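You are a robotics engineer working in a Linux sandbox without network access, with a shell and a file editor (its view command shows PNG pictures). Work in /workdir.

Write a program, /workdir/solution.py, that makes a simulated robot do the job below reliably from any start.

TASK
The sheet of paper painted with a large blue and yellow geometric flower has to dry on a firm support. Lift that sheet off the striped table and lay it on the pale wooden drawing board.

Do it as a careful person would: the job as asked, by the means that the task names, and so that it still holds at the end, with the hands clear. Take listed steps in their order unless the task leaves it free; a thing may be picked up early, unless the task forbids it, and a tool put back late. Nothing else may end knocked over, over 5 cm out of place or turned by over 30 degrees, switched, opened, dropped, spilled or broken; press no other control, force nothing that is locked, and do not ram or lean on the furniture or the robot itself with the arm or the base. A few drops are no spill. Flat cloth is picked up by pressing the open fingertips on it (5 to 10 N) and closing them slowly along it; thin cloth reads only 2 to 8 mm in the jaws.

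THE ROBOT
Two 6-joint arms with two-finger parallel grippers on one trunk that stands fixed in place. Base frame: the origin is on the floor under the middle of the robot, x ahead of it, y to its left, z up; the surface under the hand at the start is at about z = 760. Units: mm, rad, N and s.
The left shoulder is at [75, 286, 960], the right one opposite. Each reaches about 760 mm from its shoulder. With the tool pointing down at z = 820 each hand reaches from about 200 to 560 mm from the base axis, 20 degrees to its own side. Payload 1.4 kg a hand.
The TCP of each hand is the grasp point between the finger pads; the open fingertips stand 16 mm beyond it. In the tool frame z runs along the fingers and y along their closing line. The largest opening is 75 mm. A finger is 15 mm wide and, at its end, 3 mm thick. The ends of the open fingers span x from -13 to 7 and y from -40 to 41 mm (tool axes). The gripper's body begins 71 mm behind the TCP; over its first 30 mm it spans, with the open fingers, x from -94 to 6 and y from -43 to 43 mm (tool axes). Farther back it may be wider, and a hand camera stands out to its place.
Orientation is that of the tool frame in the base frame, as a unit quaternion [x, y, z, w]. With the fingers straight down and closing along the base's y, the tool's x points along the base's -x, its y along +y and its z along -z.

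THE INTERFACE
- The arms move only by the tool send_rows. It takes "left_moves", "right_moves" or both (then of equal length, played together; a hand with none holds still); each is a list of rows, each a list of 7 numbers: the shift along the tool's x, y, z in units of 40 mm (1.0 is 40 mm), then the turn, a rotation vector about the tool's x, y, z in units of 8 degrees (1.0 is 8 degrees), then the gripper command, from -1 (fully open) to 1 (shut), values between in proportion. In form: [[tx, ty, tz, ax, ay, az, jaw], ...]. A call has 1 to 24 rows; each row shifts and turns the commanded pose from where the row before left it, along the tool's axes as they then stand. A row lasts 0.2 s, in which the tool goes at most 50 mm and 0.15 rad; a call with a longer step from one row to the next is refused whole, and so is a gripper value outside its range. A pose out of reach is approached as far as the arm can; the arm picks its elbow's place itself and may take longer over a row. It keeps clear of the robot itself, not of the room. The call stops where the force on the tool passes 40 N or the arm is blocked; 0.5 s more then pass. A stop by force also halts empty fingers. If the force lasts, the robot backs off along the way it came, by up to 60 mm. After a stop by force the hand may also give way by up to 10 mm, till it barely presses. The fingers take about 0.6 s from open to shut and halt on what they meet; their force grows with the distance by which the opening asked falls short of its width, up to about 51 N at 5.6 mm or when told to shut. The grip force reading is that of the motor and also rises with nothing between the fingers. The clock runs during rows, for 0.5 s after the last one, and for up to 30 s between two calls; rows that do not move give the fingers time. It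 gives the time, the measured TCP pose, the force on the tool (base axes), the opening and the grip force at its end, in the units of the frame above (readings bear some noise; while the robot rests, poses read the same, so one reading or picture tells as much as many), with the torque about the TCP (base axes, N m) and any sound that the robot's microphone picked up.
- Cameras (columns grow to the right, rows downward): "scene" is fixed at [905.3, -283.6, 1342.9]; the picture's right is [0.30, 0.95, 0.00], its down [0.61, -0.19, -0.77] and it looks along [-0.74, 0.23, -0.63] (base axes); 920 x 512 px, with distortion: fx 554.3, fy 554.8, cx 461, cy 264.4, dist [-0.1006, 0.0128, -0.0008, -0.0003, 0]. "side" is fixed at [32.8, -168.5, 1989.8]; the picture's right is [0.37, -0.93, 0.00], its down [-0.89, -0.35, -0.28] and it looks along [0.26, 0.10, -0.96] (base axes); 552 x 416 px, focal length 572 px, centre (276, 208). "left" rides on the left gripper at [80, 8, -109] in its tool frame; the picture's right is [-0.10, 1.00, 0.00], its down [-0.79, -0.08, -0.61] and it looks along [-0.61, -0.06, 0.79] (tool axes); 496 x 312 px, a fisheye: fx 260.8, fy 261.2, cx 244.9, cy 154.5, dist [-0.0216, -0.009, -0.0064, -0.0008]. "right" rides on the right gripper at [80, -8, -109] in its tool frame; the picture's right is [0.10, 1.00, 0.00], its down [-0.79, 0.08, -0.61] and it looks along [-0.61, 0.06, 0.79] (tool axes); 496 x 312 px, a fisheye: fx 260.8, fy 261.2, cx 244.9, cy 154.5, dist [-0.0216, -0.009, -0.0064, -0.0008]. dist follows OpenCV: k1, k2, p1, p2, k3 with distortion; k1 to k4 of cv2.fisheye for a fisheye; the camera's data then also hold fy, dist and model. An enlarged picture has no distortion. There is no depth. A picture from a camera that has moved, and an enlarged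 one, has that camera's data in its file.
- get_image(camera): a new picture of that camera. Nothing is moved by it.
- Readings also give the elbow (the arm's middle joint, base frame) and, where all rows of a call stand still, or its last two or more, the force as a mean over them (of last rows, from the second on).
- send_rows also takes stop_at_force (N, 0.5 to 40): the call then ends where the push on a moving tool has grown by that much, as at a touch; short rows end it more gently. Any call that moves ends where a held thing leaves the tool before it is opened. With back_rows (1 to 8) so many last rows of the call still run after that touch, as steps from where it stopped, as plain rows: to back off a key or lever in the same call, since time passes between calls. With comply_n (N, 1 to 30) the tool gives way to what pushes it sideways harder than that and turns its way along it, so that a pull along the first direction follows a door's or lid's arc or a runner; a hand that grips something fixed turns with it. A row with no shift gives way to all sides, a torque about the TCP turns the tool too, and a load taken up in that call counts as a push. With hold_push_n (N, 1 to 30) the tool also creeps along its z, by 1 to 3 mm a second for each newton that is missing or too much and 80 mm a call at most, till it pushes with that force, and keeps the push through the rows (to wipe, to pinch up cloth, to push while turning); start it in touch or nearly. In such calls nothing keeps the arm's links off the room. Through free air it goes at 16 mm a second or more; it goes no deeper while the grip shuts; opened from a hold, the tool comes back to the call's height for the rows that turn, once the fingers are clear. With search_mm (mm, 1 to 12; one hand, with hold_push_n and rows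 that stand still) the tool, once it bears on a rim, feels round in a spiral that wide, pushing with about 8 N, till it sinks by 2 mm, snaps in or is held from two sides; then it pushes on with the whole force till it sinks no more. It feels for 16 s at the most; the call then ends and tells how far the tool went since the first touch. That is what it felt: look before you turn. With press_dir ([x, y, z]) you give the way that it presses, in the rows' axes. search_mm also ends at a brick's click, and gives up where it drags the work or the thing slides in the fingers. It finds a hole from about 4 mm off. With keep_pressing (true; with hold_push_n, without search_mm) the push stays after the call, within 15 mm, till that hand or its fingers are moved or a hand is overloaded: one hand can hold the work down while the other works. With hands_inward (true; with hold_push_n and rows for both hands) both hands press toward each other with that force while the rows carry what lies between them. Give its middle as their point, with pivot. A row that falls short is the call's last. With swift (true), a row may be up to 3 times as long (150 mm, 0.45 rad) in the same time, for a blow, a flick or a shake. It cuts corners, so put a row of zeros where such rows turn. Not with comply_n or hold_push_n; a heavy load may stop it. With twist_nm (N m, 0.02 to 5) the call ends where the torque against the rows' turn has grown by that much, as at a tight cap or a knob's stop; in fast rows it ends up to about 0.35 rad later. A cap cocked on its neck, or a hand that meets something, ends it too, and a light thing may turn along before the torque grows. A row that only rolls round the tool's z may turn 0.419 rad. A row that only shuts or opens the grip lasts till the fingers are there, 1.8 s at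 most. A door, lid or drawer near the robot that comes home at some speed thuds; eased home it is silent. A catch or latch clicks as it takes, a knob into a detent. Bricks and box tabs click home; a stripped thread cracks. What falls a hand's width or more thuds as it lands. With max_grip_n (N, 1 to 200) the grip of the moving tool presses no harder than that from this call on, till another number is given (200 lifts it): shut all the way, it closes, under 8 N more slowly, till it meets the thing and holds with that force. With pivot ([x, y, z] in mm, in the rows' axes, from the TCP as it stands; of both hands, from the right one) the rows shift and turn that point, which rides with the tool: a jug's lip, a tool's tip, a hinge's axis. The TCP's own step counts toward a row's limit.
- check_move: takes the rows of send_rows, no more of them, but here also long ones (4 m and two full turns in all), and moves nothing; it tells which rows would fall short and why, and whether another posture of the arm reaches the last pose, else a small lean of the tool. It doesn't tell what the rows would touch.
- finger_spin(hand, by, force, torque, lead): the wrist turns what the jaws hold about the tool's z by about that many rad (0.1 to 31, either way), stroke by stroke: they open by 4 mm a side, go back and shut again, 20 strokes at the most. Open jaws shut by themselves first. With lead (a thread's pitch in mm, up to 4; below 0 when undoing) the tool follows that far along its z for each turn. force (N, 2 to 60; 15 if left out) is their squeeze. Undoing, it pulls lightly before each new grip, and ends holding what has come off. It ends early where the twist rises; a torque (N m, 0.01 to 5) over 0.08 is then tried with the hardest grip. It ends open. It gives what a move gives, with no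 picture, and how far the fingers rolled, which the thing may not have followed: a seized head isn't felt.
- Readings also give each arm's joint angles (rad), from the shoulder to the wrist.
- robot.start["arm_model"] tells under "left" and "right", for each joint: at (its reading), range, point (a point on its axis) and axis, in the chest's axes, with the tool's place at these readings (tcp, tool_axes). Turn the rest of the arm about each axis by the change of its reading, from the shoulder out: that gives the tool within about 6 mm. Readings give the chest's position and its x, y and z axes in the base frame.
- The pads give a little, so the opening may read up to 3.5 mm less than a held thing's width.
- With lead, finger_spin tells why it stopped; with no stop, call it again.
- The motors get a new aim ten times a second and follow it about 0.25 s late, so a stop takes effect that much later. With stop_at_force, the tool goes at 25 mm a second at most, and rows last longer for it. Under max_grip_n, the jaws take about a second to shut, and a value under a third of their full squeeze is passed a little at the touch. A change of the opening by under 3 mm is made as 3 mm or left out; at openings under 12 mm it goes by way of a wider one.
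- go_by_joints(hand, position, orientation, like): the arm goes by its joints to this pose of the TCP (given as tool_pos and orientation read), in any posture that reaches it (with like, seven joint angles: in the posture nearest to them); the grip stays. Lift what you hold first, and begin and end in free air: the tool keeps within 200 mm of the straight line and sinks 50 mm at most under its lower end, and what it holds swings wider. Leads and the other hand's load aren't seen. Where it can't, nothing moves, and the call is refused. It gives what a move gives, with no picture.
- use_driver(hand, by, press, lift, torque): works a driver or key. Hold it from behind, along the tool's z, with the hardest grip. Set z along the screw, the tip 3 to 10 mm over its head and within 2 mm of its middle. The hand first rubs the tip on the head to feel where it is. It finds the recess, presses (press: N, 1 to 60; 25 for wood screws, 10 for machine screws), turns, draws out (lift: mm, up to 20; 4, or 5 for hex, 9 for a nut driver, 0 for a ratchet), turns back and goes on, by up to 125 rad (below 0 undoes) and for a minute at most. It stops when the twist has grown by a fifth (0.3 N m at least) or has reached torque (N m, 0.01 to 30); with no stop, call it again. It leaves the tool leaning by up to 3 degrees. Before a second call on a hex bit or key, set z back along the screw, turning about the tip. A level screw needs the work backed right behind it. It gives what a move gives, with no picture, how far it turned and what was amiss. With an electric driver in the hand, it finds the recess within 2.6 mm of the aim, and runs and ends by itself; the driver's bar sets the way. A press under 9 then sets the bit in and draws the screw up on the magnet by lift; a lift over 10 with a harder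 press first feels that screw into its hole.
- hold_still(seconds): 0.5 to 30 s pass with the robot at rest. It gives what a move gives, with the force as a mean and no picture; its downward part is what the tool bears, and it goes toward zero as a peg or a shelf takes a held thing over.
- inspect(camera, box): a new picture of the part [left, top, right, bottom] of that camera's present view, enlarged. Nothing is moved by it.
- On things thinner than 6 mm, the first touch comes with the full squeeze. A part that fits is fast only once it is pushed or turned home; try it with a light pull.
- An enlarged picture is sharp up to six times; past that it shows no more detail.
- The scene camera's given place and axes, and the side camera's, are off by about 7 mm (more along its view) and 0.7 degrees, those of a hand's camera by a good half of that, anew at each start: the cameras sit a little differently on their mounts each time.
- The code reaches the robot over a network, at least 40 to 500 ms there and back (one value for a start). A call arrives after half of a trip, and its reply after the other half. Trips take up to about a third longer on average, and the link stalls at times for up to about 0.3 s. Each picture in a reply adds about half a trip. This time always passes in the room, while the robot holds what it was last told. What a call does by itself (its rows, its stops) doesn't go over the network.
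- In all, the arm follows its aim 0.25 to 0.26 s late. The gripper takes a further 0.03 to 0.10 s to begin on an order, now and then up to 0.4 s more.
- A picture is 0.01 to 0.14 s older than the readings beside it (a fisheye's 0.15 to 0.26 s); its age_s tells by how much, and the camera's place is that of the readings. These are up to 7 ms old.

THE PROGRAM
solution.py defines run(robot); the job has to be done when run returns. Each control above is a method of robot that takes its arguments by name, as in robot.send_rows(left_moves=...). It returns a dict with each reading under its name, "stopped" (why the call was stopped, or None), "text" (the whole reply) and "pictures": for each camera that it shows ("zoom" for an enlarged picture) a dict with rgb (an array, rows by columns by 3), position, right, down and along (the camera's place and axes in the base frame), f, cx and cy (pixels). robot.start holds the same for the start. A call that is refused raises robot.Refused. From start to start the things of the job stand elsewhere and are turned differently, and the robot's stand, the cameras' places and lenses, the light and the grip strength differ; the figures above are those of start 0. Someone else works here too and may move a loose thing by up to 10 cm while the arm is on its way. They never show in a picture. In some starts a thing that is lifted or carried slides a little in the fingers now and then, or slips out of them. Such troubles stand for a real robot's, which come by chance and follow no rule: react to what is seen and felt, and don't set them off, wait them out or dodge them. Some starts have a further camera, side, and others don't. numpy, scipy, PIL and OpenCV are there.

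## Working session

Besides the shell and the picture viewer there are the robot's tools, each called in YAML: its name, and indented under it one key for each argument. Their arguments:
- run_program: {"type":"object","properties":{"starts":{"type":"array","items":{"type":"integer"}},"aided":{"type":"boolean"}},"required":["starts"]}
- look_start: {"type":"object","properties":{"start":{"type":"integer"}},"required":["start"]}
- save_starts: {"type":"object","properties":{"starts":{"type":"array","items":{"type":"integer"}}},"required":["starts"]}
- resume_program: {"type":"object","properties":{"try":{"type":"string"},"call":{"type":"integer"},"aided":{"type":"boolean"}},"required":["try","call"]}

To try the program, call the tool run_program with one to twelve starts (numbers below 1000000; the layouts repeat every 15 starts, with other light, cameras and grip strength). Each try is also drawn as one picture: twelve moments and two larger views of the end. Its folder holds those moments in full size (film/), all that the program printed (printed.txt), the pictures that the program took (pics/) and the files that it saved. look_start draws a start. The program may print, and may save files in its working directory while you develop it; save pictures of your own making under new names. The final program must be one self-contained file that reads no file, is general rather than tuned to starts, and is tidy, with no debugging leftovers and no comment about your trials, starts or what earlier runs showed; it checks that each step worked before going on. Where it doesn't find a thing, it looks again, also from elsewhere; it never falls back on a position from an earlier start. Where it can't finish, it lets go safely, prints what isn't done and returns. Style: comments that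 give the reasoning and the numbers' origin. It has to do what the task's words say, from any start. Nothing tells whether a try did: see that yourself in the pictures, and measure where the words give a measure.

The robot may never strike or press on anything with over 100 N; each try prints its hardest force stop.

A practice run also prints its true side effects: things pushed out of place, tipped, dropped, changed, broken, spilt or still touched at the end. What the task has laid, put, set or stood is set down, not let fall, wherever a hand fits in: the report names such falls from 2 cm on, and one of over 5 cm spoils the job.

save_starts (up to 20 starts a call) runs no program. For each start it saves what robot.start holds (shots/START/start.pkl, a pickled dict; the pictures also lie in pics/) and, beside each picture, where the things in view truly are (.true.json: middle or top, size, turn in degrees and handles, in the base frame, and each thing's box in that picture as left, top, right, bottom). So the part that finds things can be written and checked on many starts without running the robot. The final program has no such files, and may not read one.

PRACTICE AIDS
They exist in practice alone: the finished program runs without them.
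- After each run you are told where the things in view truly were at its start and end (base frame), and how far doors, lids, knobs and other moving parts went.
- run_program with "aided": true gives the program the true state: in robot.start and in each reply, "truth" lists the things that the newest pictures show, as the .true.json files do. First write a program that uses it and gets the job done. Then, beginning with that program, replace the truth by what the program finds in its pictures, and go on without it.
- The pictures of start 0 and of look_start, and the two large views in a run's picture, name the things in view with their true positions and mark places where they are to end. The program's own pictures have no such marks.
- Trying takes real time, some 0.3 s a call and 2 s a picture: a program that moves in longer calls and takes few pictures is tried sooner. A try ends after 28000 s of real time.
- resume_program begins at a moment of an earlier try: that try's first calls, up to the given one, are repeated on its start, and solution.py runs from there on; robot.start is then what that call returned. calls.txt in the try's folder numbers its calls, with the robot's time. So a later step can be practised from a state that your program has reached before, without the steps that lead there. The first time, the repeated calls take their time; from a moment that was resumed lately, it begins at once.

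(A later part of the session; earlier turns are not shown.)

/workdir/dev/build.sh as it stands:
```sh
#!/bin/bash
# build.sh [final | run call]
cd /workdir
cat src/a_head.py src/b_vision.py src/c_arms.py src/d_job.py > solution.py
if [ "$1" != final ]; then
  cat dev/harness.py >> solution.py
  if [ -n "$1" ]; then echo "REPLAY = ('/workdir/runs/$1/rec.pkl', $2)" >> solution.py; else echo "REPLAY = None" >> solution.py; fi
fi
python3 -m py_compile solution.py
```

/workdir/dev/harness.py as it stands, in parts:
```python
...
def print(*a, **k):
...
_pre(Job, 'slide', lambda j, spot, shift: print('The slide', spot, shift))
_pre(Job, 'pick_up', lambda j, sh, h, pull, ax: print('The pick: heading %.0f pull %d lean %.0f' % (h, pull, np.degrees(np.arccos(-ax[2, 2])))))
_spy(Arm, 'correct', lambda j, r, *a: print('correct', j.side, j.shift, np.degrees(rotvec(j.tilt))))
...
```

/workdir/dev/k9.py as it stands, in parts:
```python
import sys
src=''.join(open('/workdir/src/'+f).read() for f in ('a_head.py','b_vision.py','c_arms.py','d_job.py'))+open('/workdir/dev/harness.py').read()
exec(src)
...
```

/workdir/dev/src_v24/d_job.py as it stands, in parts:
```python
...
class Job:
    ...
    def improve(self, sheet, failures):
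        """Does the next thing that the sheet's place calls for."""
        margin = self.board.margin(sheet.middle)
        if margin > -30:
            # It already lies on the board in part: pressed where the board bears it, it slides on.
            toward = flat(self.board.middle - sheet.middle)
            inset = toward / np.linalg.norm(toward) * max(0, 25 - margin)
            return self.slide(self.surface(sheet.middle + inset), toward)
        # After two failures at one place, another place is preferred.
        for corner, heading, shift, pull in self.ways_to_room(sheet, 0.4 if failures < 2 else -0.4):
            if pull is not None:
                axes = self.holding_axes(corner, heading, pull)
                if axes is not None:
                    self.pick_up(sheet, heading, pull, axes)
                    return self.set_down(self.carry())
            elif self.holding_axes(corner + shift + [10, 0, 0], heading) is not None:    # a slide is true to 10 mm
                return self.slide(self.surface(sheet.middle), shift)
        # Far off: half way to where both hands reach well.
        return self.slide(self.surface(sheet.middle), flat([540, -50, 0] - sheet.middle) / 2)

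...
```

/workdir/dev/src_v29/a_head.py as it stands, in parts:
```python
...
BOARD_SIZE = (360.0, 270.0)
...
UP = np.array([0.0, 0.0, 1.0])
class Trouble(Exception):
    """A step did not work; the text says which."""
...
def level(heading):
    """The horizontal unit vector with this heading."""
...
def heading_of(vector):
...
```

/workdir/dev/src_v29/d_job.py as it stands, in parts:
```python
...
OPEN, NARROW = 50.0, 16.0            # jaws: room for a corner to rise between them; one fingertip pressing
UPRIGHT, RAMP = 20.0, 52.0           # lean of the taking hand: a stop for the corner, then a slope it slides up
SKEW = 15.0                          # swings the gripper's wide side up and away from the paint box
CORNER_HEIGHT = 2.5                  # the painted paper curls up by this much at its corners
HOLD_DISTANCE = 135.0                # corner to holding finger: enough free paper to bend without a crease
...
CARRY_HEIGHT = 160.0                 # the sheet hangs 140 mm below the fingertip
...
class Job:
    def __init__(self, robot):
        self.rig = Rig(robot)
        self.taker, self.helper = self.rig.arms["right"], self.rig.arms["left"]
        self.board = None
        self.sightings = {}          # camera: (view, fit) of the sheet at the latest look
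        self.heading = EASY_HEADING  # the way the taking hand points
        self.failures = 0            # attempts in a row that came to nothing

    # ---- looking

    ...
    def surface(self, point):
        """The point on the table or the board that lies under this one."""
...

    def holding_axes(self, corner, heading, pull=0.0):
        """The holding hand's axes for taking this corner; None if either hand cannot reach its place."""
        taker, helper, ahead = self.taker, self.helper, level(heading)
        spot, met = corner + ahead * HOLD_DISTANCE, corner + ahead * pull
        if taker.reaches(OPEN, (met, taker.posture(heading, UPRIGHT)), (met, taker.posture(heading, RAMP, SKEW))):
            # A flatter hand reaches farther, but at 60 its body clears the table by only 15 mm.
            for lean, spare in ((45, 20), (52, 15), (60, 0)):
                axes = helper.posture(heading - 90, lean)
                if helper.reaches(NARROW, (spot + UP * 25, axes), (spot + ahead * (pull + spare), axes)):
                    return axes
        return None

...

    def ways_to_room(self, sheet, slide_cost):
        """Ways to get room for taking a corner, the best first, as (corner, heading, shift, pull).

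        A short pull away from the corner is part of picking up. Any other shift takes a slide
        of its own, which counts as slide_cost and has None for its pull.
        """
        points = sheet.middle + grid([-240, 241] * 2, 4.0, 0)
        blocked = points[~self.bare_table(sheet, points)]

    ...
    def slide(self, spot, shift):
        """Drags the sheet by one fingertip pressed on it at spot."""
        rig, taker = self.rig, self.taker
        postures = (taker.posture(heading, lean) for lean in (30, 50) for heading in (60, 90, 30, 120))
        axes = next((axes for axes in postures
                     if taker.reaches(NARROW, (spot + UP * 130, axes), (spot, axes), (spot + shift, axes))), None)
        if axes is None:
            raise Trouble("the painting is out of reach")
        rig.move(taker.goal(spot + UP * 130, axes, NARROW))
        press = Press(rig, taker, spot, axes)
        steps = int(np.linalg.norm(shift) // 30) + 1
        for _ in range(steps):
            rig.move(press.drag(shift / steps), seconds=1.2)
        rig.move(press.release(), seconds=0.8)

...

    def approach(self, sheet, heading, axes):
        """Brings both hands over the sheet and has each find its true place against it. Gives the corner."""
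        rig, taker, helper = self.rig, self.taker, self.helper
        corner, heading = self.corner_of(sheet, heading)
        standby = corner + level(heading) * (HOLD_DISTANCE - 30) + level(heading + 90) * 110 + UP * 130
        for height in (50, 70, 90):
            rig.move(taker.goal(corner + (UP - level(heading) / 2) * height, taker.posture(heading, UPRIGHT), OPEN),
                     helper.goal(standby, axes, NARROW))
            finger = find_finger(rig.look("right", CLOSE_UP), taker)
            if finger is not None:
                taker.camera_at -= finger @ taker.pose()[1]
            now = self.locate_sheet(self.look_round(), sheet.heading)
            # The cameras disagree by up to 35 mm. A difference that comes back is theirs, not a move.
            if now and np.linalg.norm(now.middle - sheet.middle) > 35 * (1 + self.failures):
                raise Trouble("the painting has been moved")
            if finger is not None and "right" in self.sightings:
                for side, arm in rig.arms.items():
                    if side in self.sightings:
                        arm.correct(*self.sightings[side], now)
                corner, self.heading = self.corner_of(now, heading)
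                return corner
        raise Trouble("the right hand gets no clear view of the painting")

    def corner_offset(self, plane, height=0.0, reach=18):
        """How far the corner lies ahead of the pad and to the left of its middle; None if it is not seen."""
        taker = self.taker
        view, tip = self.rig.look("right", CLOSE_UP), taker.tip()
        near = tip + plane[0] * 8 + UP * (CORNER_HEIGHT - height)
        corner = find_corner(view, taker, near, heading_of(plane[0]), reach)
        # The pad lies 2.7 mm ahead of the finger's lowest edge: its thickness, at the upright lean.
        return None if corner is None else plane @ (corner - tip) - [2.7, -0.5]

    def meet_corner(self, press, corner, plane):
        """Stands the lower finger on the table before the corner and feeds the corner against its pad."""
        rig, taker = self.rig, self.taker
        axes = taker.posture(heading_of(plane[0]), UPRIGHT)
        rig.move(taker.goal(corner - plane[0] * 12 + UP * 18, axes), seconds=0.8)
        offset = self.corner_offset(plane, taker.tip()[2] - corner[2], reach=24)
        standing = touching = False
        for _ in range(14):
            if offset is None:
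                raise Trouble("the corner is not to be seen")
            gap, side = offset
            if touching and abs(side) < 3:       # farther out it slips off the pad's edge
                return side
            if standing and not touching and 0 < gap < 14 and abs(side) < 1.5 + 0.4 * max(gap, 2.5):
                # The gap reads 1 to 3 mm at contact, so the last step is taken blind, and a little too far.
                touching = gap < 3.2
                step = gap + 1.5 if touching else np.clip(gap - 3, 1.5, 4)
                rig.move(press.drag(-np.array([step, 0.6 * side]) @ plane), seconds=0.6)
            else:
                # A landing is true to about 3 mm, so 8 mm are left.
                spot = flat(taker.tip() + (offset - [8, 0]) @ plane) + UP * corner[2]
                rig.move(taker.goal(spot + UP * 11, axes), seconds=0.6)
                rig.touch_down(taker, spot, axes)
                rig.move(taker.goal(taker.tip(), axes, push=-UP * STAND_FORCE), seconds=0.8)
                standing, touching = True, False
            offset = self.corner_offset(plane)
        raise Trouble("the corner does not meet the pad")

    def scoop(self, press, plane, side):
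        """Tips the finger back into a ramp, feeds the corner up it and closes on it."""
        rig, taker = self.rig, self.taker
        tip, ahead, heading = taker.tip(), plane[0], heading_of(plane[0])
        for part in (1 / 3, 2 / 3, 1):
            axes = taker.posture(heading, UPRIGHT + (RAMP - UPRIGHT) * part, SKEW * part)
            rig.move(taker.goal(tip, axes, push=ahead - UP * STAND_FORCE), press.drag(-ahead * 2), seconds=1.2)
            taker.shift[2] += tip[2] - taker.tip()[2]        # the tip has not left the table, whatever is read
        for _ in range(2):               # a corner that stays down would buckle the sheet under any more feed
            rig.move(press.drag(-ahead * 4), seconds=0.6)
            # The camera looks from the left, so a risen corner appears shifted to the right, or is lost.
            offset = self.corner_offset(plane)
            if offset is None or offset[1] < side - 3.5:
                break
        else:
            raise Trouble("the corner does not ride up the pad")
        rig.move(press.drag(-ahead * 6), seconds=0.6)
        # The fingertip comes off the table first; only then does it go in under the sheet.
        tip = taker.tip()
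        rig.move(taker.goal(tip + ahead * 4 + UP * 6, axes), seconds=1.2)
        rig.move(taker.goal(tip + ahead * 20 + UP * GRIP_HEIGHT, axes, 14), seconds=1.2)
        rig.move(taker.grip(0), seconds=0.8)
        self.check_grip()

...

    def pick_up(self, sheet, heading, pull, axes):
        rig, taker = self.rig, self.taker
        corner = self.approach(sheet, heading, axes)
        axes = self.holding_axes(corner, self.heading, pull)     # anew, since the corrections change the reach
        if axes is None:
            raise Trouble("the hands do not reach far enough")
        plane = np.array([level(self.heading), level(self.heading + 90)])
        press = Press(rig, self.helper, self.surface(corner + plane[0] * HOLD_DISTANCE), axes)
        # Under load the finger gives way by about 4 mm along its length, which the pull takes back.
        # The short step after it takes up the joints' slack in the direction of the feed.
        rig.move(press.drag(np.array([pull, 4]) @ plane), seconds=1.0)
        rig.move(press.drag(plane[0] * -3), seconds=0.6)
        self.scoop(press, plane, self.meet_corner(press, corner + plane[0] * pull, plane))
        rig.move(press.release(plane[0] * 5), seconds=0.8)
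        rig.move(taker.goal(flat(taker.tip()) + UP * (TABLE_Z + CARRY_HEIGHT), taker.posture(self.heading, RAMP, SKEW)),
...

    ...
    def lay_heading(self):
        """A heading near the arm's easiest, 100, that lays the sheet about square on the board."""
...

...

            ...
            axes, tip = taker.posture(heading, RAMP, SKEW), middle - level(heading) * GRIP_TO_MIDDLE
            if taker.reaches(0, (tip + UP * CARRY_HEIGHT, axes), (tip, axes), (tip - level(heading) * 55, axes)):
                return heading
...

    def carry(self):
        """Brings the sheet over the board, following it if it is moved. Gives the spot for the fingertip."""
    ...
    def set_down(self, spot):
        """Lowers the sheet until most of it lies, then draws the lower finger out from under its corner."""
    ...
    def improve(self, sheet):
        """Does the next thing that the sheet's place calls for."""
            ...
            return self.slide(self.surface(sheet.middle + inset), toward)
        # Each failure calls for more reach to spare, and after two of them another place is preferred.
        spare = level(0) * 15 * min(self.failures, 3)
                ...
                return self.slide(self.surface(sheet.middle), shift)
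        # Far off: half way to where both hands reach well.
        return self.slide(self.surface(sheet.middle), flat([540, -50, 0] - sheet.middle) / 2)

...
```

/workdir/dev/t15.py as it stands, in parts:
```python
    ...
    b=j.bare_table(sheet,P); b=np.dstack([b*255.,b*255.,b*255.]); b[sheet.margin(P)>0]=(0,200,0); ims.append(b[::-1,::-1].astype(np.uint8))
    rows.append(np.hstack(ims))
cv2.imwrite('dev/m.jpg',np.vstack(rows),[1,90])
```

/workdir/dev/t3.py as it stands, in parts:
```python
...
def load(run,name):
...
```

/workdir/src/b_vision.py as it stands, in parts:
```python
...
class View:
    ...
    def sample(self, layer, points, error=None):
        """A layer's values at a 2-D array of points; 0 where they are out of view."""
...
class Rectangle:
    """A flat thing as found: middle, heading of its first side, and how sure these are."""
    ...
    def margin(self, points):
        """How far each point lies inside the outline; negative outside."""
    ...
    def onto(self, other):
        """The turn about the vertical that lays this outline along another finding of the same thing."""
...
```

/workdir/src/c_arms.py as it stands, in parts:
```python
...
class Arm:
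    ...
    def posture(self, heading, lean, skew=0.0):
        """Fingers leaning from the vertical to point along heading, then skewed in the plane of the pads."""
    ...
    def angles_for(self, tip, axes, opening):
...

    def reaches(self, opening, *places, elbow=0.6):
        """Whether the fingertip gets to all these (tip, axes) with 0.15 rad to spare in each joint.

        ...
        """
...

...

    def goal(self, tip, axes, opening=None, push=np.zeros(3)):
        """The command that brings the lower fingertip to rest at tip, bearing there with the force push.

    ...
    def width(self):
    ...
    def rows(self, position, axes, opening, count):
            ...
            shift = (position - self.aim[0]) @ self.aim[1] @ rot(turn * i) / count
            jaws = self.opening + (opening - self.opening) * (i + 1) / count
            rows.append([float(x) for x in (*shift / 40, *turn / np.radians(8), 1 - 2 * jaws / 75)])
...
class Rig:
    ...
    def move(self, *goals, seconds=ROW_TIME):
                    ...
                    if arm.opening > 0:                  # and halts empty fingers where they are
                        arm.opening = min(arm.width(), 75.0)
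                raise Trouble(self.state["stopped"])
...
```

```bash
cd /workdir; python3 - <<'E'
s=open('src/c_arms.py').read()
old=s[s.index("    def reaches(self"):s.index("    def goal(self")]
new='''    def reaches(self, opening, axes, tips, elbow=0.6):
        """Whether the fingertip gets to all these tips with 0.15 rad to spare in each joint and the elbow so bent."""
        for tip in tips:
            angles = self.angles_for(tip, axes, opening)
            if angles is None or np.abs(angles[:, None] - self.limits).min() < 0.15 or angles[2] < elbow:
                return False
        return True

    def lean_for(self, opening, heading, leans, tips):
        """The steepest of these leans that reaches all tips with ease, else the flattest, which reaches farthest.

        None where even that leaves the elbow under 0.45 rad: so straight an arm cannot give way, and jams.
        """
        for lean in leans:
            if self.reaches(opening, self.posture(heading, lean), tips, 0.45 if lean == leans[-1] else 0.7):
                return lean
        return None

'''
s=s.replace(old,new)
open('src/c_arms.py','w').write(s)

s=open('src/d_job.py').read()
s=s.replace('''UPRIGHT, RAMP = 20.0, 52.0           # lean of the taking hand: a stop for the corner, then a slope it slides up
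''','''STOP_LEANS, RAMP = (20, 24, 28), 52  # the taking pad is first a stop for the corner, then a slope it slides up
HOLD_LEANS = (45, 52, 60)            # at 60 the holding hand's body clears the table by only 15 mm
''')
s=s.replace('''        self.failures = 0            # attempts in a row that came to nothing
''','''        self.failures = 0            # attempts in a row that came to nothing
        self.spare = level(0) * 10   # reach that plans leave for the errors of cameras, readings and slides
''')
old=s[s.index("    def holding_axes(self"):s.index("    def ways_to_room(self")]
new='''    def stance(self, corner, heading, pull=0.0):
        """The taking hand's lean and the holding hand's axes for this corner; None if either cannot reach."""
        taker, helper, ahead = self.taker, self.helper, level(heading)
        met, spot = corner + ahead * pull, corner + ahead * HOLD_DISTANCE
        if taker.reaches(OPEN, taker.posture(heading, RAMP, SKEW), [met]):
            stop = taker.lean_for(OPEN, heading, STOP_LEANS, [met])
            hold = helper.lean_for(NARROW, heading - 90, HOLD_LEANS, [spot + UP * 25, spot + ahead * pull])
            if stop and hold:
                return stop, helper.posture(heading - 90, hold)
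        return None

    def bare_table(self, sheet, points):
        """At which points the cameras see bare table, or the sheet itself.

        Each picture is read relative to its own fit of the sheet, which cancels that camera's error.
        Tall things and blur hide more table than they cover, so a vote against counts half.
        """
        votes = sum(view.sample(view.bright * (view.wood - view.paper / 2),
                                fit.middle + (points - sheet.middle) @ fit.onto(sheet), fit.error)
                    for view, fit in self.sightings.values())
        return ((votes > 0.2) & (self.board.margin(points) < -5)) | (sheet.margin(points) > -6)

'''
s=s.replace(old,new)
s=s.replace('''        axes = next((axes for axes in postures
                     if taker.reaches(NARROW, (spot + UP * 130, axes), (spot, axes), (spot + shift, axes))), None)
''','''        axes = next((axes for axes in postures if taker.reaches(NARROW, axes, [spot + UP * 130, spot, spot + shift])),
                    None)
''')
s=s.replace("def approach(self, sheet, heading, axes):","def approach(self, sheet, heading, lean, axes):")
s=s.replace("height, taker.posture(heading, UPRIGHT), OPEN)","height, taker.posture(heading, lean), OPEN)")
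s=s.replace("def meet_corner(self, press, corner, plane):","def meet_corner(self, press, corner, plane, lean):")
s=s.replace("axes = taker.posture(heading_of(plane[0]), UPRIGHT)","axes = taker.posture(heading_of(plane[0]), lean)")
s=s.replace("def scoop(self, press, plane, side):","def scoop(self, press, plane, lean, side):")
s=s.replace("UPRIGHT + (RAMP - UPRIGHT) * part","lean + (RAMP - lean) * part")
s=s.replace("its thickness, at the upright lean.","its thickness, at the stopping lean.")
old=s[s.index("    def pick_up(self"):s.index("        plane = np.array([level(self.heading), level(self.heading + 90)])")]
s=s.replace(old,'''    def pick_up(self, sheet, heading, pull, stance):
        rig, taker = self.rig, self.taker
        corner = self.approach(sheet, heading, *stance)
        stance = self.stance(corner, self.heading, pull)         # anew, since the corrections change the reach
        if stance is None:
            self.spare += level(0) * 10
            raise Trouble("the hands do not reach far enough")
        lean, axes = stance
''')
s=s.replace("self.scoop(press, plane, self.meet_corner(press, corner + plane[0] * pull, plane))","self.scoop(press, plane, lean, self.meet_corner(press, corner + plane[0] * pull, plane, lean))")
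s=s.replace("taker.reaches(0, (tip + UP * CARRY_HEIGHT, axes), (tip, axes), (tip - level(heading) * 55, axes))","taker.reaches(0, axes, [tip + UP * CARRY_HEIGHT, tip, tip - level(heading) * 55])")
old=s[s.index("        # Each failure calls for more reach"):s.index("        # Far off: half way")]
s=s.replace(old,'''        # After two failures at one place, another place is preferred.
        for corner, heading, shift, pull in self.ways_to_room(sheet, 0.4 if self.failures < 2 else -0.4):
            if pull is not None:
                stance = self.stance(corner + self.spare, heading, pull)
                if stance:
                    self.pick_up(sheet, heading, pull, stance)
                    return self.set_down(self.carry())
            elif self.stance(corner + shift + 2 * self.spare, heading):
                return self.slide(self.surface(sheet.middle), shift)
''')
open('src/d_job.py','w').write(s)
s=open('dev/harness.py').read()
s=s.replace("lambda j, sh, h, pull, ax: print('The pick: heading %.0f pull %d lean %.0f' % (h, pull, np.degrees(np.arccos(-ax[2, 2]))))","lambda j, sh, h, pull, st: print('The pick: heading %.0f pull %d leans %d %.0f' % (h, pull, st[0], np.degrees(np.arccos(-st[1][2, 2]))))")
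open('dev/harness.py','w').write(s)
s=open('dev/t15.py').read()
s=s.replace("    rows.append(np.hstack(ims))","""    rows.append(np.hstack(ims)); out=[]
    j.slide=lambda spot,shift: out.append('SLIDE %s'%shift[:2])
    j.pick_up=lambda sh,h,pull,st: out.append('h%.0f p%d l%d/%.0f'%(h,pull,st[0],np.degrees(np.arccos(-st[1][2,2]))))
    j.carry=lambda:0; j.set_down=lambda a:0
    S=dict(j.sightings)
    for drop in ((),('side',),('side','scene'),('side','left')):
        j.sightings={c:x for c,x in S.items() if c not in drop}
        if j.sightings: j.improve(sheet)
    print(run_,out)""").replace("np.vstack(rows)","np.vstack(rows[:5])")
open('dev/t15.py','w').write(s)
E
python3 dev/t15.py 030_start611 030_start612 030_start604 030_start605 029_start506 030_start600 030_start601 030_start603 030_start614 029_start529 029_start525
```

```text
030_start611 ['h47 p16 l24/60', 'h47 p16 l24/60', 'h47 p16 l24/60', 'h47 p16 l24/60']
030_start612 ['h47 p8 l20/60', 'h47 p8 l20/60', 'h47 p8 l20/60', 'h47 p8 l20/60']
030_start604 ['h47 p8 l20/60', 'h47 p8 l20/60', 'h47 p8 l20/60', 'h47 p0 l20/60']
030_start605 ['h47 p0 l20/45', 'h47 p0 l20/45', 'h47 p0 l20/45', 'h47 p0 l20/45']
029_start506 ['h48 p24 l28/60', 'h48 p24 l28/60', 'h48 p24 l28/60', 'h48 p24 l28/60']
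030_start600 ['h47 p8 l20/52', 'h47 p8 l20/52', 'h47 p8 l20/52', 'h47 p8 l20/52']
030_start601 ['h47 p8 l20/45', 'h47 p8 l20/45', 'h47 p8 l20/45', 'h47 p8 l20/45']
030_start603 ['h48 p8 l24/60', 'h48 p8 l24/60', 'h48 p8 l24/60', 'h48 p8 l24/60']
030_start614 ['h48 p8 l20/45', 'h48 p8 l20/45', 'h48 p8 l20/45', 'h48 p8 l20/45']
029_start529 ['h46 p8 l20/60', 'h46 p8 l20/60', 'h46 p8 l20/60', 'h46 p0 l20/60']
029_start525 ['h47 p8 l20/52', 'h47 p8 l20/52', 'h47 p8 l20/52', 'h47 p8 l20/52']
```

View /workdir/dev/m.jpg

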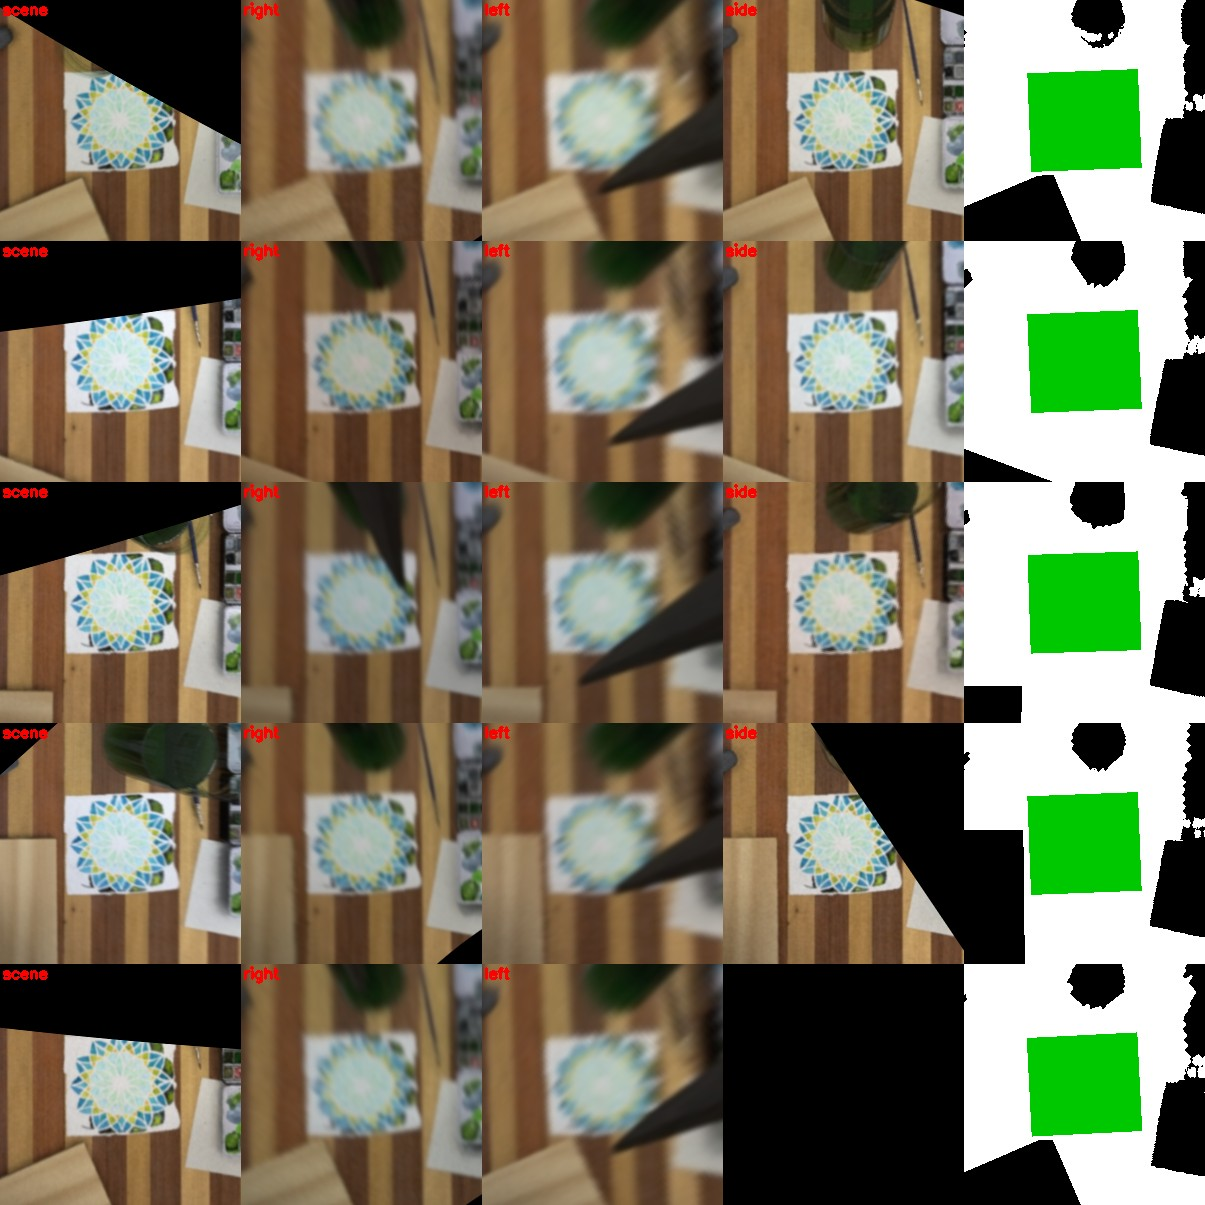

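```bash
cd /workdir; dev/build.sh; rm -rf dev/src_v31; cp -r src dev/src_v31
```

```text
(no output)
```

run_program:
  starts: [611,626,641,656,612,618,620]
  aided: true

```text
start 611: the program ran to its end; ended at 87 s after 60 calls; force stops 0; side effects: none; picture: runs/031_start611/film.png
truly, at the start (base frame, mm): flower painting middle [643.0, -70.0, 761.0], its own corners [[564.0, 12.0, 762.0], [575.0, -157.0, 763.0], [720.0, -150.0, 762.0], [714.0, 15.0, 762.0]], 0% lying open; drawing board middle [363.0, 99.0, 763.0], turned -67.0 degrees; paper towel middle [570.0, -245.0, 760.0], its own corners [[517.0, -164.0, 761.0], [490.0, -301.0, 760.0], [623.0, -327.0, 760.0], [649.0, -189.0, 761.0]], 0% lying open; mixing flap middle [590.0, -315.0, 772.0], turned to 180.0 degrees (shut 0.0, open 180.0); bronze pan middle [661.0, -225.0, 767.0], turned -90.0 degrees; copper pan middle [661.0, -241.0, 767.0], turned -90.0 degrees; deep gold pan middle [661.0, -257.0, 767.0], turned -90.0 degrees; pearl pink pan middle [661.0, -273.0, 767.0], turned -90.0 degrees; pale gold pan middle [661.0, -289.0, 767.0], turned -90.0 degrees; olive pan middle [683.0, -225.0, 767.0], turned -90.0 degrees; bright gold pan middle [661.0, -305.0, 767.0], turned -90.0 degrees; sap green pan middle [683.0, -241.0, 767.0], turned -90.0 degrees; forest green pan middle [683.0, -257.0, 767.0], turned -90.0 degrees; silver pan middle [660.0, -321.0, 767.0], turned -90.0 degrees; indigo pan middle [683.0, -273.0, 767.0], turned -90.0 degrees; pearl blue pan middle [660.0, -337.0, 767.0], turned -90.0 degrees
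truly, at the end (base frame, mm): flower painting middle [359.0, 119.0, 767.0], its own corners [[249.0, 149.0, 768.0], [345.0, 10.0, 769.0], [466.0, 89.0, 768.0], [377.0, 228.0, 768.0]], 0% lying open; drawing board middle [363.0, 99.0, 763.0], turned -67.0 degrees; paper towel middle [570.0, -245.0, 760.0], its own corners [[517.0, -164.0, 761.0], [490.0, -301.0, 760.0], [623.0, -327.0, 760.0], [649.0, -189.0, 761.0]], 0% lying open; mixing flap middle [590.0, -315.0, 772.0], turned to 180.0 degrees (shut 0.0, open 180.0); blank sheet middle [575.0, 490.0, 760.0], its own corners [[495.0, 567.0, 761.0], [506.0, 402.0, 761.0], [656.0, 413.0, 761.0], [644.0, 577.0, 761.0]], 0% lying open; bronze pan middle [661.0, -225.0, 767.0], turned -90.0 degrees; copper pan middle [661.0, -241.0, 767.0], turned -90.0 degrees; deep gold pan middle [661.0, -257.0, 767.0], turned -90.0 degrees; pearl pink pan middle [661.0, -273.0, 767.0], turned -90.0 degrees; pale gold pan middle [661.0, -289.0, 767.0], turned -90.0 degrees; bright gold pan middle [661.0, -305.0, 767.0], turned -90.0 degrees; silver pan middle [660.0, -321.0, 767.0], turned -90.0 degrees; pearl blue pan middle [660.0, -337.0, 767.0], turned -90.0 degrees; olive pan middle [683.0, -225.0, 767.0], turned -90.0 degrees; sap green pan middle [683.0, -241.0, 767.0], turned -90.0 degrees; forest green pan middle [683.0, -257.0, 767.0], turned -90.0 degrees
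truly, parts that move: mixing flap turns from 0 (shut) to 180 (open) degrees: 180 at the start, 180 to 180 on the way, 180 at the end
The pick: heading 47 pull 16 leans 24 60
The painting lies on the drawing board.

start 626: the program ran to its end; ended at 61 s after 50 calls; force stops 0; side effects: none; picture: runs/031_start626/film.png
truly, at the start (base frame, mm): flower painting middle [643.0, -70.0, 761.0], its own corners [[564.0, 12.0, 762.0], [575.0, -157.0, 763.0], [720.0, -150.0, 762.0], [714.0, 15.0, 762.0]], 0% lying open; drawing board middle [363.0, 99.0, 763.0], turned -67.0 degrees; paper towel middle [570.0, -245.0, 760.0], its own corners [[517.0, -164.0, 761.0], [490.0, -301.0, 760.0], [623.0, -327.0, 760.0], [649.0, -189.0, 761.0]], 0% lying open; mixing flap middle [590.0, -315.0, 772.0], turned to 180.0 degrees (shut 0.0, open 180.0); kneaded eraser middle [764.0, 108.0, 766.0]; bronze pan middle [661.0, -225.0, 767.0], turned -90.0 degrees; blank sheet middle [575.0, 490.0, 760.0], its own corners [[495.0, 567.0, 761.0], [506.0, 402.0, 761.0], [656.0, 413.0, 761.0], [644.0, 577.0, 761.0]], 0% lying open; copper pan middle [661.0, -241.0, 767.0], turned -90.0 degrees; deep gold pan middle [661.0, -257.0, 767.0], turned -90.0 degrees; pearl pink pan middle [661.0, -273.0, 767.0], turned -90.0 degrees
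truly, at the end (base frame, mm): flower painting middle [359.0, 112.0, 767.0], its own corners [[251.0, 149.0, 768.0], [338.0, 4.0, 769.0], [464.0, 76.0, 768.0], [383.0, 221.0, 768.0]], 0% lying open; drawing board middle [363.0, 99.0, 763.0], turned -67.0 degrees; paper towel middle [570.0, -245.0, 760.0], its own corners [[517.0, -164.0, 761.0], [490.0, -301.0, 760.0], [623.0, -327.0, 760.0], [649.0, -189.0, 761.0]], 0% lying open; mixing flap middle [590.0, -315.0, 772.0], turned to 180.0 degrees (shut 0.0, open 180.0); blank sheet middle [575.0, 490.0, 760.0], its own corners [[495.0, 567.0, 761.0], [506.0, 402.0, 761.0], [656.0, 413.0, 761.0], [644.0, 577.0, 761.0]], 0% lying open; bronze pan middle [661.0, -225.0, 767.0], turned -90.0 degrees; copper pan middle [661.0, -241.0, 767.0], turned -90.0 degrees; deep gold pan middle [661.0, -257.0, 767.0], turned -90.0 degrees; pearl pink pan middle [661.0, -273.0, 767.0], turned -90.0 degrees; pale gold pan middle [661.0, -289.0, 767.0], turned -90.0 degrees; bright gold pan middle [661.0, -305.0, 767.0], turned -90.0 degrees; silver pan middle [660.0, -321.0, 767.0], turned -90.0 degrees; pearl blue pan middle [660.0, -337.0, 767.0], turned -90.0 degrees; olive pan middle [683.0, -225.0, 767.0], turned -90.0 degrees; sap green pan middle [683.0, -241.0, 767.0], turned -90.0 degrees; forest green pan middle [683.0, -257.0, 767.0], turned -90.0 degrees
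truly, parts that move: mixing flap turns from 0 (shut) to 180 (open) degrees: 180 at the start, 180 to 180 on the way, 180 at the end
The pick: heading 48 pull 24 leans 28 60
The painting lies on the drawing board.

start 641: the program ran to its end; ended at 74 s after 58 calls; force stops 0; side effects: none; picture: runs/031_start641/film.png
truly, at the start (base frame, mm): flower painting middle [643.0, -70.0, 761.0], its own corners [[564.0, 12.0, 762.0], [575.0, -157.0, 763.0], [720.0, -150.0, 762.0], [714.0, 15.0, 762.0]], 0% lying open; drawing board middle [363.0, 99.0, 763.0], turned -67.0 degrees; paper towel middle [570.0, -245.0, 760.0], its own corners [[517.0, -164.0, 761.0], [490.0, -301.0, 760.0], [623.0, -327.0, 760.0], [649.0, -189.0, 761.0]], 0% lying open; mixing flap middle [590.0, -315.0, 772.0], turned to 180.0 degrees (shut 0.0, open 180.0); bronze pan middle [661.0, -225.0, 767.0], turned -90.0 degrees; copper pan middle [661.0, -241.0, 767.0], turned -90.0 degrees; deep gold pan middle [661.0, -257.0, 767.0], turned -90.0 degrees; pearl pink pan middle [661.0, -273.0, 767.0], turned -90.0 degrees; pale gold pan middle [661.0, -289.0, 767.0], turned -90.0 degrees; olive pan middle [683.0, -225.0, 767.0], turned -90.0 degrees; sap green pan middle [683.0, -241.0, 767.0], turned -90.0 degrees; bright gold pan middle [661.0, -305.0, 767.0], turned -90.0 degrees; forest green pan middle [683.0, -257.0, 767.0], turned -90.0 degrees; indigo pan middle [683.0, -273.0, 767.0], turned -90.0 degrees; silver pan middle [660.0, -321.0, 767.0], turned -90.0 degrees; viridian pan middle [683.0, -289.0, 767.0], turned -90.0 degrees
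truly, at the end (base frame, mm): flower painting middle [355.0, 114.0, 767.0], its own corners [[246.0, 146.0, 768.0], [339.0, 5.0, 769.0], [462.0, 82.0, 768.0], [375.0, 223.0, 768.0]], 0% lying open; drawing board middle [363.0, 99.0, 763.0], turned -67.0 degrees; paper towel middle [570.0, -245.0, 760.0], its own corners [[517.0, -164.0, 761.0], [490.0, -301.0, 760.0], [623.0, -327.0, 760.0], [649.0, -189.0, 761.0]], 0% lying open; mixing flap middle [590.0, -315.0, 772.0], turned to 180.0 degrees (shut 0.0, open 180.0); blank sheet middle [575.0, 490.0, 760.0], its own corners [[495.0, 567.0, 761.0], [506.0, 402.0, 761.0], [656.0, 413.0, 761.0], [644.0, 577.0, 761.0]], 0% lying open; bronze pan middle [661.0, -225.0, 767.0], turned -90.0 degrees; copper pan middle [661.0, -241.0, 767.0], turned -90.0 degrees; deep gold pan middle [661.0, -257.0, 767.0], turned -90.0 degrees; pearl pink pan middle [661.0, -273.0, 767.0], turned -90.0 degrees; pale gold pan middle [661.0, -289.0, 767.0], turned -90.0 degrees; bright gold pan middle [661.0, -305.0, 767.0], turned -90.0 degrees; silver pan middle [660.0, -321.0, 767.0], turned -90.0 degrees; pearl blue pan middle [660.0, -337.0, 767.0], turned -90.0 degrees; olive pan middle [683.0, -225.0, 767.0], turned -90.0 degrees; sap green pan middle [683.0, -241.0, 767.0], turned -90.0 degrees; forest green pan middle [683.0, -257.0, 767.0], turned -90.0 degrees
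truly, parts that move: mixing flap turns from 0 (shut) to 180 (open) degrees: 180 at the start, 180 to 180 on the way, 180 at the end
The pick: heading 47 pull 16 leans 24 60
The painting lies on the drawing board.

start 656: the program ran to its end; ended at 71 s after 60 calls; force stops 0; side effects: none; picture: runs/031_start656/film.png
truly, at the start (base frame, mm): flower painting middle [643.0, -70.0, 761.0], its own corners [[564.0, 12.0, 762.0], [575.0, -157.0, 763.0], [720.0, -150.0, 762.0], [714.0, 15.0, 762.0]], 0% lying open; drawing board middle [363.0, 99.0, 763.0], turned -67.0 degrees; paper towel middle [570.0, -245.0, 760.0], its own corners [[517.0, -164.0, 761.0], [490.0, -301.0, 760.0], [623.0, -327.0, 760.0], [649.0, -189.0, 761.0]], 0% lying open; mixing flap middle [590.0, -315.0, 772.0], turned to 180.0 degrees (shut 0.0, open 180.0); blank sheet middle [575.0, 490.0, 760.0], its own corners [[495.0, 567.0, 761.0], [506.0, 402.0, 761.0], [656.0, 413.0, 761.0], [644.0, 577.0, 761.0]], 0% lying open; kneaded eraser middle [764.0, 108.0, 766.0]; bronze pan middle [661.0, -225.0, 767.0], turned -90.0 degrees; copper pan middle [661.0, -241.0, 767.0], turned -90.0 degrees; deep gold pan middle [661.0, -257.0, 767.0], turned -90.0 degrees; pearl pink pan middle [661.0, -273.0, 767.0], turned -90.0 degrees; pale gold pan middle [661.0, -289.0, 767.0], turned -90.0 degrees; olive pan middle [683.0, -225.0, 767.0], turned -90.0 degrees; sap green pan middle [683.0, -241.0, 767.0], turned -90.0 degrees; bright gold pan middle [661.0, -305.0, 767.0], turned -90.0 degrees; round brush middle [800.0, 244.0, 764.0], turned -2.0 degrees; forest green pan middle [683.0, -257.0, 767.0], turned -90.0 degrees
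truly, at the end (base frame, mm): flower painting middle [358.0, 113.0, 767.0], its own corners [[249.0, 146.0, 768.0], [341.0, 4.0, 769.0], [464.0, 81.0, 768.0], [378.0, 222.0, 768.0]], 0% lying open; drawing board middle [363.0, 99.0, 763.0], turned -67.0 degrees; paper towel middle [570.0, -245.0, 760.0], its own corners [[517.0, -164.0, 761.0], [490.0, -301.0, 760.0], [623.0, -327.0, 760.0], [649.0, -189.0, 761.0]], 0% lying open; mixing flap middle [590.0, -315.0, 772.0], turned to 180.0 degrees (shut 0.0, open 180.0); blank sheet middle [575.0, 490.0, 760.0], its own corners [[495.0, 567.0, 761.0], [506.0, 402.0, 761.0], [656.0, 413.0, 761.0], [644.0, 577.0, 761.0]], 0% lying open; bronze pan middle [661.0, -225.0, 767.0], turned -90.0 degrees; copper pan middle [661.0, -241.0, 767.0], turned -90.0 degrees; deep gold pan middle [661.0, -257.0, 767.0], turned -90.0 degrees; pearl pink pan middle [661.0, -273.0, 767.0], turned -90.0 degrees; pale gold pan middle [661.0, -289.0, 767.0], turned -90.0 degrees; bright gold pan middle [661.0, -305.0, 767.0], turned -90.0 degrees; silver pan middle [660.0, -321.0, 767.0], turned -90.0 degrees; pearl blue pan middle [660.0, -337.0, 767.0], turned -90.0 degrees; olive pan middle [683.0, -225.0, 767.0], turned -90.0 degrees; sap green pan middle [683.0, -241.0, 767.0], turned -90.0 degrees; forest green pan middle [683.0, -257.0, 767.0], turned -90.0 degrees
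truly, parts that move: mixing flap turns from 0 (shut) to 180 (open) degrees: 180 at the start, 180 to 180 on the way, 180 at the end
The pick: heading 47 pull 16 leans 24 60
The painting lies on the drawing board.

start 612: the program ran to its end; ended at 66 s after 54 calls; force stops 0; side effects: none; picture: runs/031_start612/film.png
truly, at the start (base frame, mm): flower painting middle [643.0, -70.0, 761.0], its own corners [[564.0, 12.0, 762.0], [575.0, -157.0, 763.0], [720.0, -150.0, 762.0], [714.0, 15.0, 762.0]], 0% lying open; drawing board middle [353.0, 104.0, 763.0], turned 70.0 degrees; paper towel middle [570.0, -245.0, 760.0], its own corners [[517.0, -164.0, 761.0], [490.0, -301.0, 760.0], [623.0, -327.0, 760.0], [649.0, -189.0, 761.0]], 0% lying open; blank sheet middle [575.0, 490.0, 760.0], its own corners [[495.0, 567.0, 761.0], [506.0, 402.0, 761.0], [656.0, 413.0, 761.0], [644.0, 577.0, 761.0]], 0% lying open; mixing flap middle [590.0, -315.0, 772.0], turned to 180.0 degrees (shut 0.0, open 180.0); bronze pan middle [661.0, -225.0, 767.0], turned -90.0 degrees; copper pan middle [661.0, -241.0, 767.0], turned -90.0 degrees; deep gold pan middle [661.0, -257.0, 767.0], turned -90.0 degrees; pearl pink pan middle [661.0, -273.0, 767.0], turned -90.0 degrees; olive pan middle [683.0, -225.0, 767.0], turned -90.0 degrees; pale gold pan middle [661.0, -289.0, 767.0], turned -90.0 degrees; sap green pan middle [683.0, -241.0, 767.0], turned -90.0 degrees; kneaded eraser middle [764.0, 108.0, 766.0]; forest green pan middle [683.0, -257.0, 767.0], turned -90.0 degrees; bright gold pan middle [661.0, -305.0, 767.0], turned -90.0 degrees; indigo pan middle [683.0, -273.0, 767.0], turned -90.0 degrees
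truly, at the end (base frame, mm): flower painting middle [347.0, 107.0, 767.0], its own corners [[241.0, 67.0, 768.0], [400.0, 10.0, 769.0], [451.0, 146.0, 768.0], [297.0, 206.0, 768.0]], 0% lying open; drawing board middle [353.0, 104.0, 763.0], turned 70.0 degrees; paper towel middle [570.0, -245.0, 760.0], its own corners [[517.0, -164.0, 761.0], [490.0, -301.0, 760.0], [623.0, -327.0, 760.0], [649.0, -189.0, 761.0]], 0% lying open; mixing flap middle [590.0, -315.0, 772.0], turned to 180.0 degrees (shut 0.0, open 180.0); blank sheet middle [575.0, 490.0, 760.0], its own corners [[495.0, 567.0, 761.0], [506.0, 402.0, 761.0], [656.0, 413.0, 761.0], [644.0, 577.0, 761.0]], 0% lying open; bronze pan middle [661.0, -225.0, 767.0], turned -90.0 degrees; copper pan middle [661.0, -241.0, 767.0], turned -90.0 degrees; deep gold pan middle [661.0, -257.0, 767.0], turned -90.0 degrees; pearl pink pan middle [661.0, -273.0, 767.0], turned -90.0 degrees; pale gold pan middle [661.0, -289.0, 767.0], turned -90.0 degrees; bright gold pan middle [661.0, -305.0, 767.0], turned -90.0 degrees; silver pan middle [660.0, -321.0, 767.0], turned -90.0 degrees; pearl blue pan middle [660.0, -337.0, 767.0], turned -90.0 degrees; olive pan middle [683.0, -225.0, 767.0], turned -90.0 degrees; sap green pan middle [683.0, -241.0, 767.0], turned -90.0 degrees; forest green pan middle [683.0, -257.0, 767.0], turned -90.0 degrees
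truly, parts that move: mixing flap turns from 0 (shut) to 180 (open) degrees: 180 at the start, 180 to 180 on the way, 180 at the end
The pick: heading 47 pull 8 leans 20 60
The painting lies on the drawing board.

start 618: the program ran to its end; ended at 63 s after 56 calls; force stops 0; side effects: none; picture: runs/031_start618/film.png
truly, at the start (base frame, mm): flower painting middle [643.0, -70.0, 761.0], its own corners [[564.0, 12.0, 762.0], [575.0, -157.0, 763.0], [720.0, -150.0, 762.0], [714.0, 15.0, 762.0]], 0% lying open; drawing board middle [369.0, 77.0, 763.0], turned -106.0 degrees; paper towel middle [570.0, -245.0, 760.0], its own corners [[517.0, -164.0, 761.0], [490.0, -301.0, 760.0], [623.0, -327.0, 760.0], [649.0, -189.0, 761.0]], 0% lying open; mixing flap middle [590.0, -315.0, 772.0], turned to 180.0 degrees (shut 0.0, open 180.0); bronze pan middle [661.0, -225.0, 767.0], turned -90.0 degrees; copper pan middle [661.0, -241.0, 767.0], turned -90.0 degrees; deep gold pan middle [661.0, -257.0, 767.0], turned -90.0 degrees; pearl pink pan middle [661.0, -273.0, 767.0], turned -90.0 degrees; olive pan middle [683.0, -225.0, 767.0], turned -90.0 degrees; pale gold pan middle [661.0, -289.0, 767.0], turned -90.0 degrees; sap green pan middle [683.0, -241.0, 767.0], turned -90.0 degrees; forest green pan middle [683.0, -257.0, 767.0], turned -90.0 degrees; bright gold pan middle [661.0, -305.0, 767.0], turned -90.0 degrees; indigo pan middle [683.0, -273.0, 767.0], turned -90.0 degrees; silver pan middle [660.0, -321.0, 767.0], turned -90.0 degrees; viridian pan middle [683.0, -289.0, 767.0], turned -90.0 degrees
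truly, at the end (base frame, mm): flower painting middle [368.0, 87.0, 767.0], its own corners [[268.0, 32.0, 768.0], [434.0, -1.0, 769.0], [465.0, 141.0, 768.0], [304.0, 177.0, 768.0]], 0% lying open; drawing board middle [369.0, 77.0, 763.0], turned -106.0 degrees; paper towel middle [570.0, -245.0, 760.0], its own corners [[517.0, -164.0, 761.0], [490.0, -301.0, 760.0], [623.0, -327.0, 760.0], [649.0, -189.0, 761.0]], 0% lying open; mixing flap middle [590.0, -315.0, 772.0], turned to 180.0 degrees (shut 0.0, open 180.0); blank sheet middle [575.0, 490.0, 760.0], its own corners [[495.0, 567.0, 761.0], [506.0, 402.0, 761.0], [656.0, 413.0, 761.0], [644.0, 577.0, 761.0]], 0% lying open; bronze pan middle [661.0, -225.0, 767.0], turned -90.0 degrees; copper pan middle [661.0, -241.0, 767.0], turned -90.0 degrees; deep gold pan middle [661.0, -257.0, 767.0], turned -90.0 degrees; pearl pink pan middle [661.0, -273.0, 767.0], turned -90.0 degrees; pale gold pan middle [661.0, -289.0, 767.0], turned -90.0 degrees; bright gold pan middle [661.0, -305.0, 767.0], turned -90.0 degrees; silver pan middle [660.0, -321.0, 767.0], turned -90.0 degrees; pearl blue pan middle [660.0, -337.0, 767.0], turned -90.0 degrees; olive pan middle [683.0, -225.0, 767.0], turned -90.0 degrees; sap green pan middle [683.0, -241.0, 767.0], turned -90.0 degrees; forest green pan middle [683.0, -257.0, 767.0], turned -90.0 degrees
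truly, parts that move: mixing flap turns from 0 (shut) to 180 (open) degrees: 180 at the start, 180 to 180 on the way, 180 at the end
The pick: heading 48 pull 8 leans 24 60
The painting lies on the drawing board.

start 620: the program ran to its end; ended at 66 s after 54 calls; force stops 0; side effects: none; picture: runs/031_start620/film.png
truly, at the start (base frame, mm): flower painting middle [593.0, -70.0, 761.0], its own corners [[514.0, 12.0, 762.0], [525.0, -157.0, 763.0], [670.0, -150.0, 762.0], [664.0, 15.0, 762.0]], 0% lying open; drawing board middle [419.0, 163.0, 763.0], turned 1.0 degrees; blank sheet middle [525.0, 490.0, 760.0], its own corners [[445.0, 567.0, 761.0], [456.0, 402.0, 761.0], [606.0, 413.0, 761.0], [594.0, 577.0, 761.0]], 0% lying open; paper towel middle [520.0, -245.0, 760.0], its own corners [[467.0, -164.0, 761.0], [440.0, -301.0, 760.0], [573.0, -327.0, 760.0], [599.0, -189.0, 761.0]], 0% lying open; mixing flap middle [540.0, -315.0, 772.0], turned to 180.0 degrees (shut 0.0, open 180.0); kneaded eraser middle [714.0, 108.0, 766.0]; round brush middle [750.0, 244.0, 764.0], turned -2.0 degrees; sketching pencil middle [740.0, 353.0, 764.0], turned 4.0 degrees; bronze pan middle [611.0, -225.0, 767.0], turned -90.0 degrees; mop brush middle [750.0, 287.0, 766.0], turned 3.0 degrees; copper pan middle [611.0, -241.0, 767.0], turned -90.0 degrees; deep gold pan middle [611.0, -257.0, 767.0], turned -90.0 degrees; olive pan middle [633.0, -225.0, 767.0], turned -90.0 degrees; pearl pink pan middle [611.0, -273.0, 767.0], turned -90.0 degrees; sap green pan middle [633.0, -241.0, 767.0], turned -90.0 degrees; pale gold pan middle [611.0, -289.0, 767.0], turned -90.0 degrees
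truly, at the end (base frame, mm): flower painting middle [402.0, 166.0, 767.0], its own corners [[302.0, 112.0, 768.0], [468.0, 78.0, 769.0], [500.0, 219.0, 768.0], [339.0, 257.0, 768.0]], 0% lying open; drawing board middle [419.0, 163.0, 763.0], turned 1.0 degrees; paper towel middle [520.0, -245.0, 760.0], its own corners [[467.0, -164.0, 761.0], [440.0, -301.0, 760.0], [573.0, -327.0, 760.0], [599.0, -189.0, 761.0]], 0% lying open; mixing flap middle [540.0, -315.0, 772.0], turned to 180.0 degrees (shut 0.0, open 180.0); blank sheet middle [525.0, 490.0, 760.0], its own corners [[445.0, 567.0, 761.0], [456.0, 402.0, 761.0], [606.0, 413.0, 761.0], [594.0, 577.0, 761.0]], 0% lying open; bronze pan middle [611.0, -225.0, 767.0], turned -90.0 degrees; copper pan middle [611.0, -241.0, 767.0], turned -90.0 degrees; deep gold pan middle [611.0, -257.0, 767.0], turned -90.0 degrees; pearl pink pan middle [611.0, -273.0, 767.0], turned -90.0 degrees; pale gold pan middle [611.0, -289.0, 767.0], turned -90.0 degrees; bright gold pan middle [611.0, -305.0, 767.0], turned -90.0 degrees; silver pan middle [610.0, -321.0, 767.0], turned -90.0 degrees; pearl blue pan middle [610.0, -337.0, 767.0], turned -90.0 degrees; olive pan middle [633.0, -225.0, 767.0], turned -90.0 degrees; sap green pan middle [633.0, -241.0, 767.0], turned -90.0 degrees; forest green pan middle [633.0, -257.0, 767.0], turned -90.0 degrees
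truly, parts that move: mixing flap turns from 0 (shut) to 180 (open) degrees: 180 at the start, 180 to 180 on the way, 180 at the end
The pick: heading 48 pull 0 leans 20 45
The painting lies on the drawing board.
```

```bash
cd /workdir; cat > dev/k11.py <<'E'
import sys,pickle,glob,json
exec(''.join(open('src/'+f).read() for f in ('a_head.py','b_vision.py','c_arms.py','d_job.py'))); np.set_printoptions(suppress=True,precision=0,linewidth=200)
B=[]
for s in range(15):
    T={}
    for f in glob.glob('shots/%d/pics/*.true.json'%s):
        d=json.load(open(f)); d=d if isinstance(d,list) else next(v for v in d.values() if isinstance(v,list))
        for t in d: T[t['name']]=t
    B.append([int(x) for x in T['drawing board']['centre'][:2]])
print(B)
L=pickle.load(open('runs/031_start620/rec.pkl','rb'))
class R: start=L[0][2]
j=Job(R); j.rig.state=[r for n,k,r in L if n=='send_rows' and r['right_grip_width']<3 and r['right_tool_pos'][2]>900][0]
ys=range(-175,376,50); print('    ',*['%4d'%y for y in ys])
for x in range(160,561,40):
    row=[]
    for y in ys:
        j.board=Rectangle(BOARD_SIZE,[x,y,766],0)
        try: row.append('%4d'%j.lay_heading())
        except Trouble: row.append('   -')
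    print('%4d'%x,*row)
E
python3 dev/k11.py; python3 - <<'E'
s=open('/workdir/src/c_arms.py').read()
s=s.replace("jaws = self.opening + (opening - self.opening) * (i + 1) / count","jaws = np.clip(self.opening + (opening - self.opening) * (i + 1) / count, 0, 75)")
s=s.replace("arm.opening = min(arm.width(), 75.0)","arm.opening = arm.width()")
open('/workdir/src/c_arms.py','w').write(s)
E
dev/build.sh; cat dev/faults.py >> solution.py
```

```text
[[267, -72], [282, 79], [272, 78], [369, 77], [375, 212], [419, 163], [338, 184], [306, 122], [285, 182], [339, 161], [338, 162], [363, 99], [353, 104], [291, 32], [337, 221]]
     -175 -125  -75  -25   25   75  125  175  225  275  325  375
 160  110  125  125  125  125  125  125  125  125  125  125  125
 200  115  125  125  125  125  125  125  125  125  125  125  120
 240  115  125  125  125  125  125  125  125  125  125  125  115
 280  115  125  125  125  125  125  125  125  125  125  120  110
 320  110  120  125  125  125  125  125  125  125  120  115  105
 360  110  115  125  125  125  125  125  125  120  115  105   95
 400  105  115  120  120  125  125  125  120  115  110  100   75
 440  105  110  115  115  120  120  115  110  105  100   75   75
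 480  100  105  110  110  110  110  110  105  100   75   75    -
 520   95  100  105  105  105  100  100   95   75   75   65    -
 560   75   95   95   95   95   95   75   75   75   70    -    -
```

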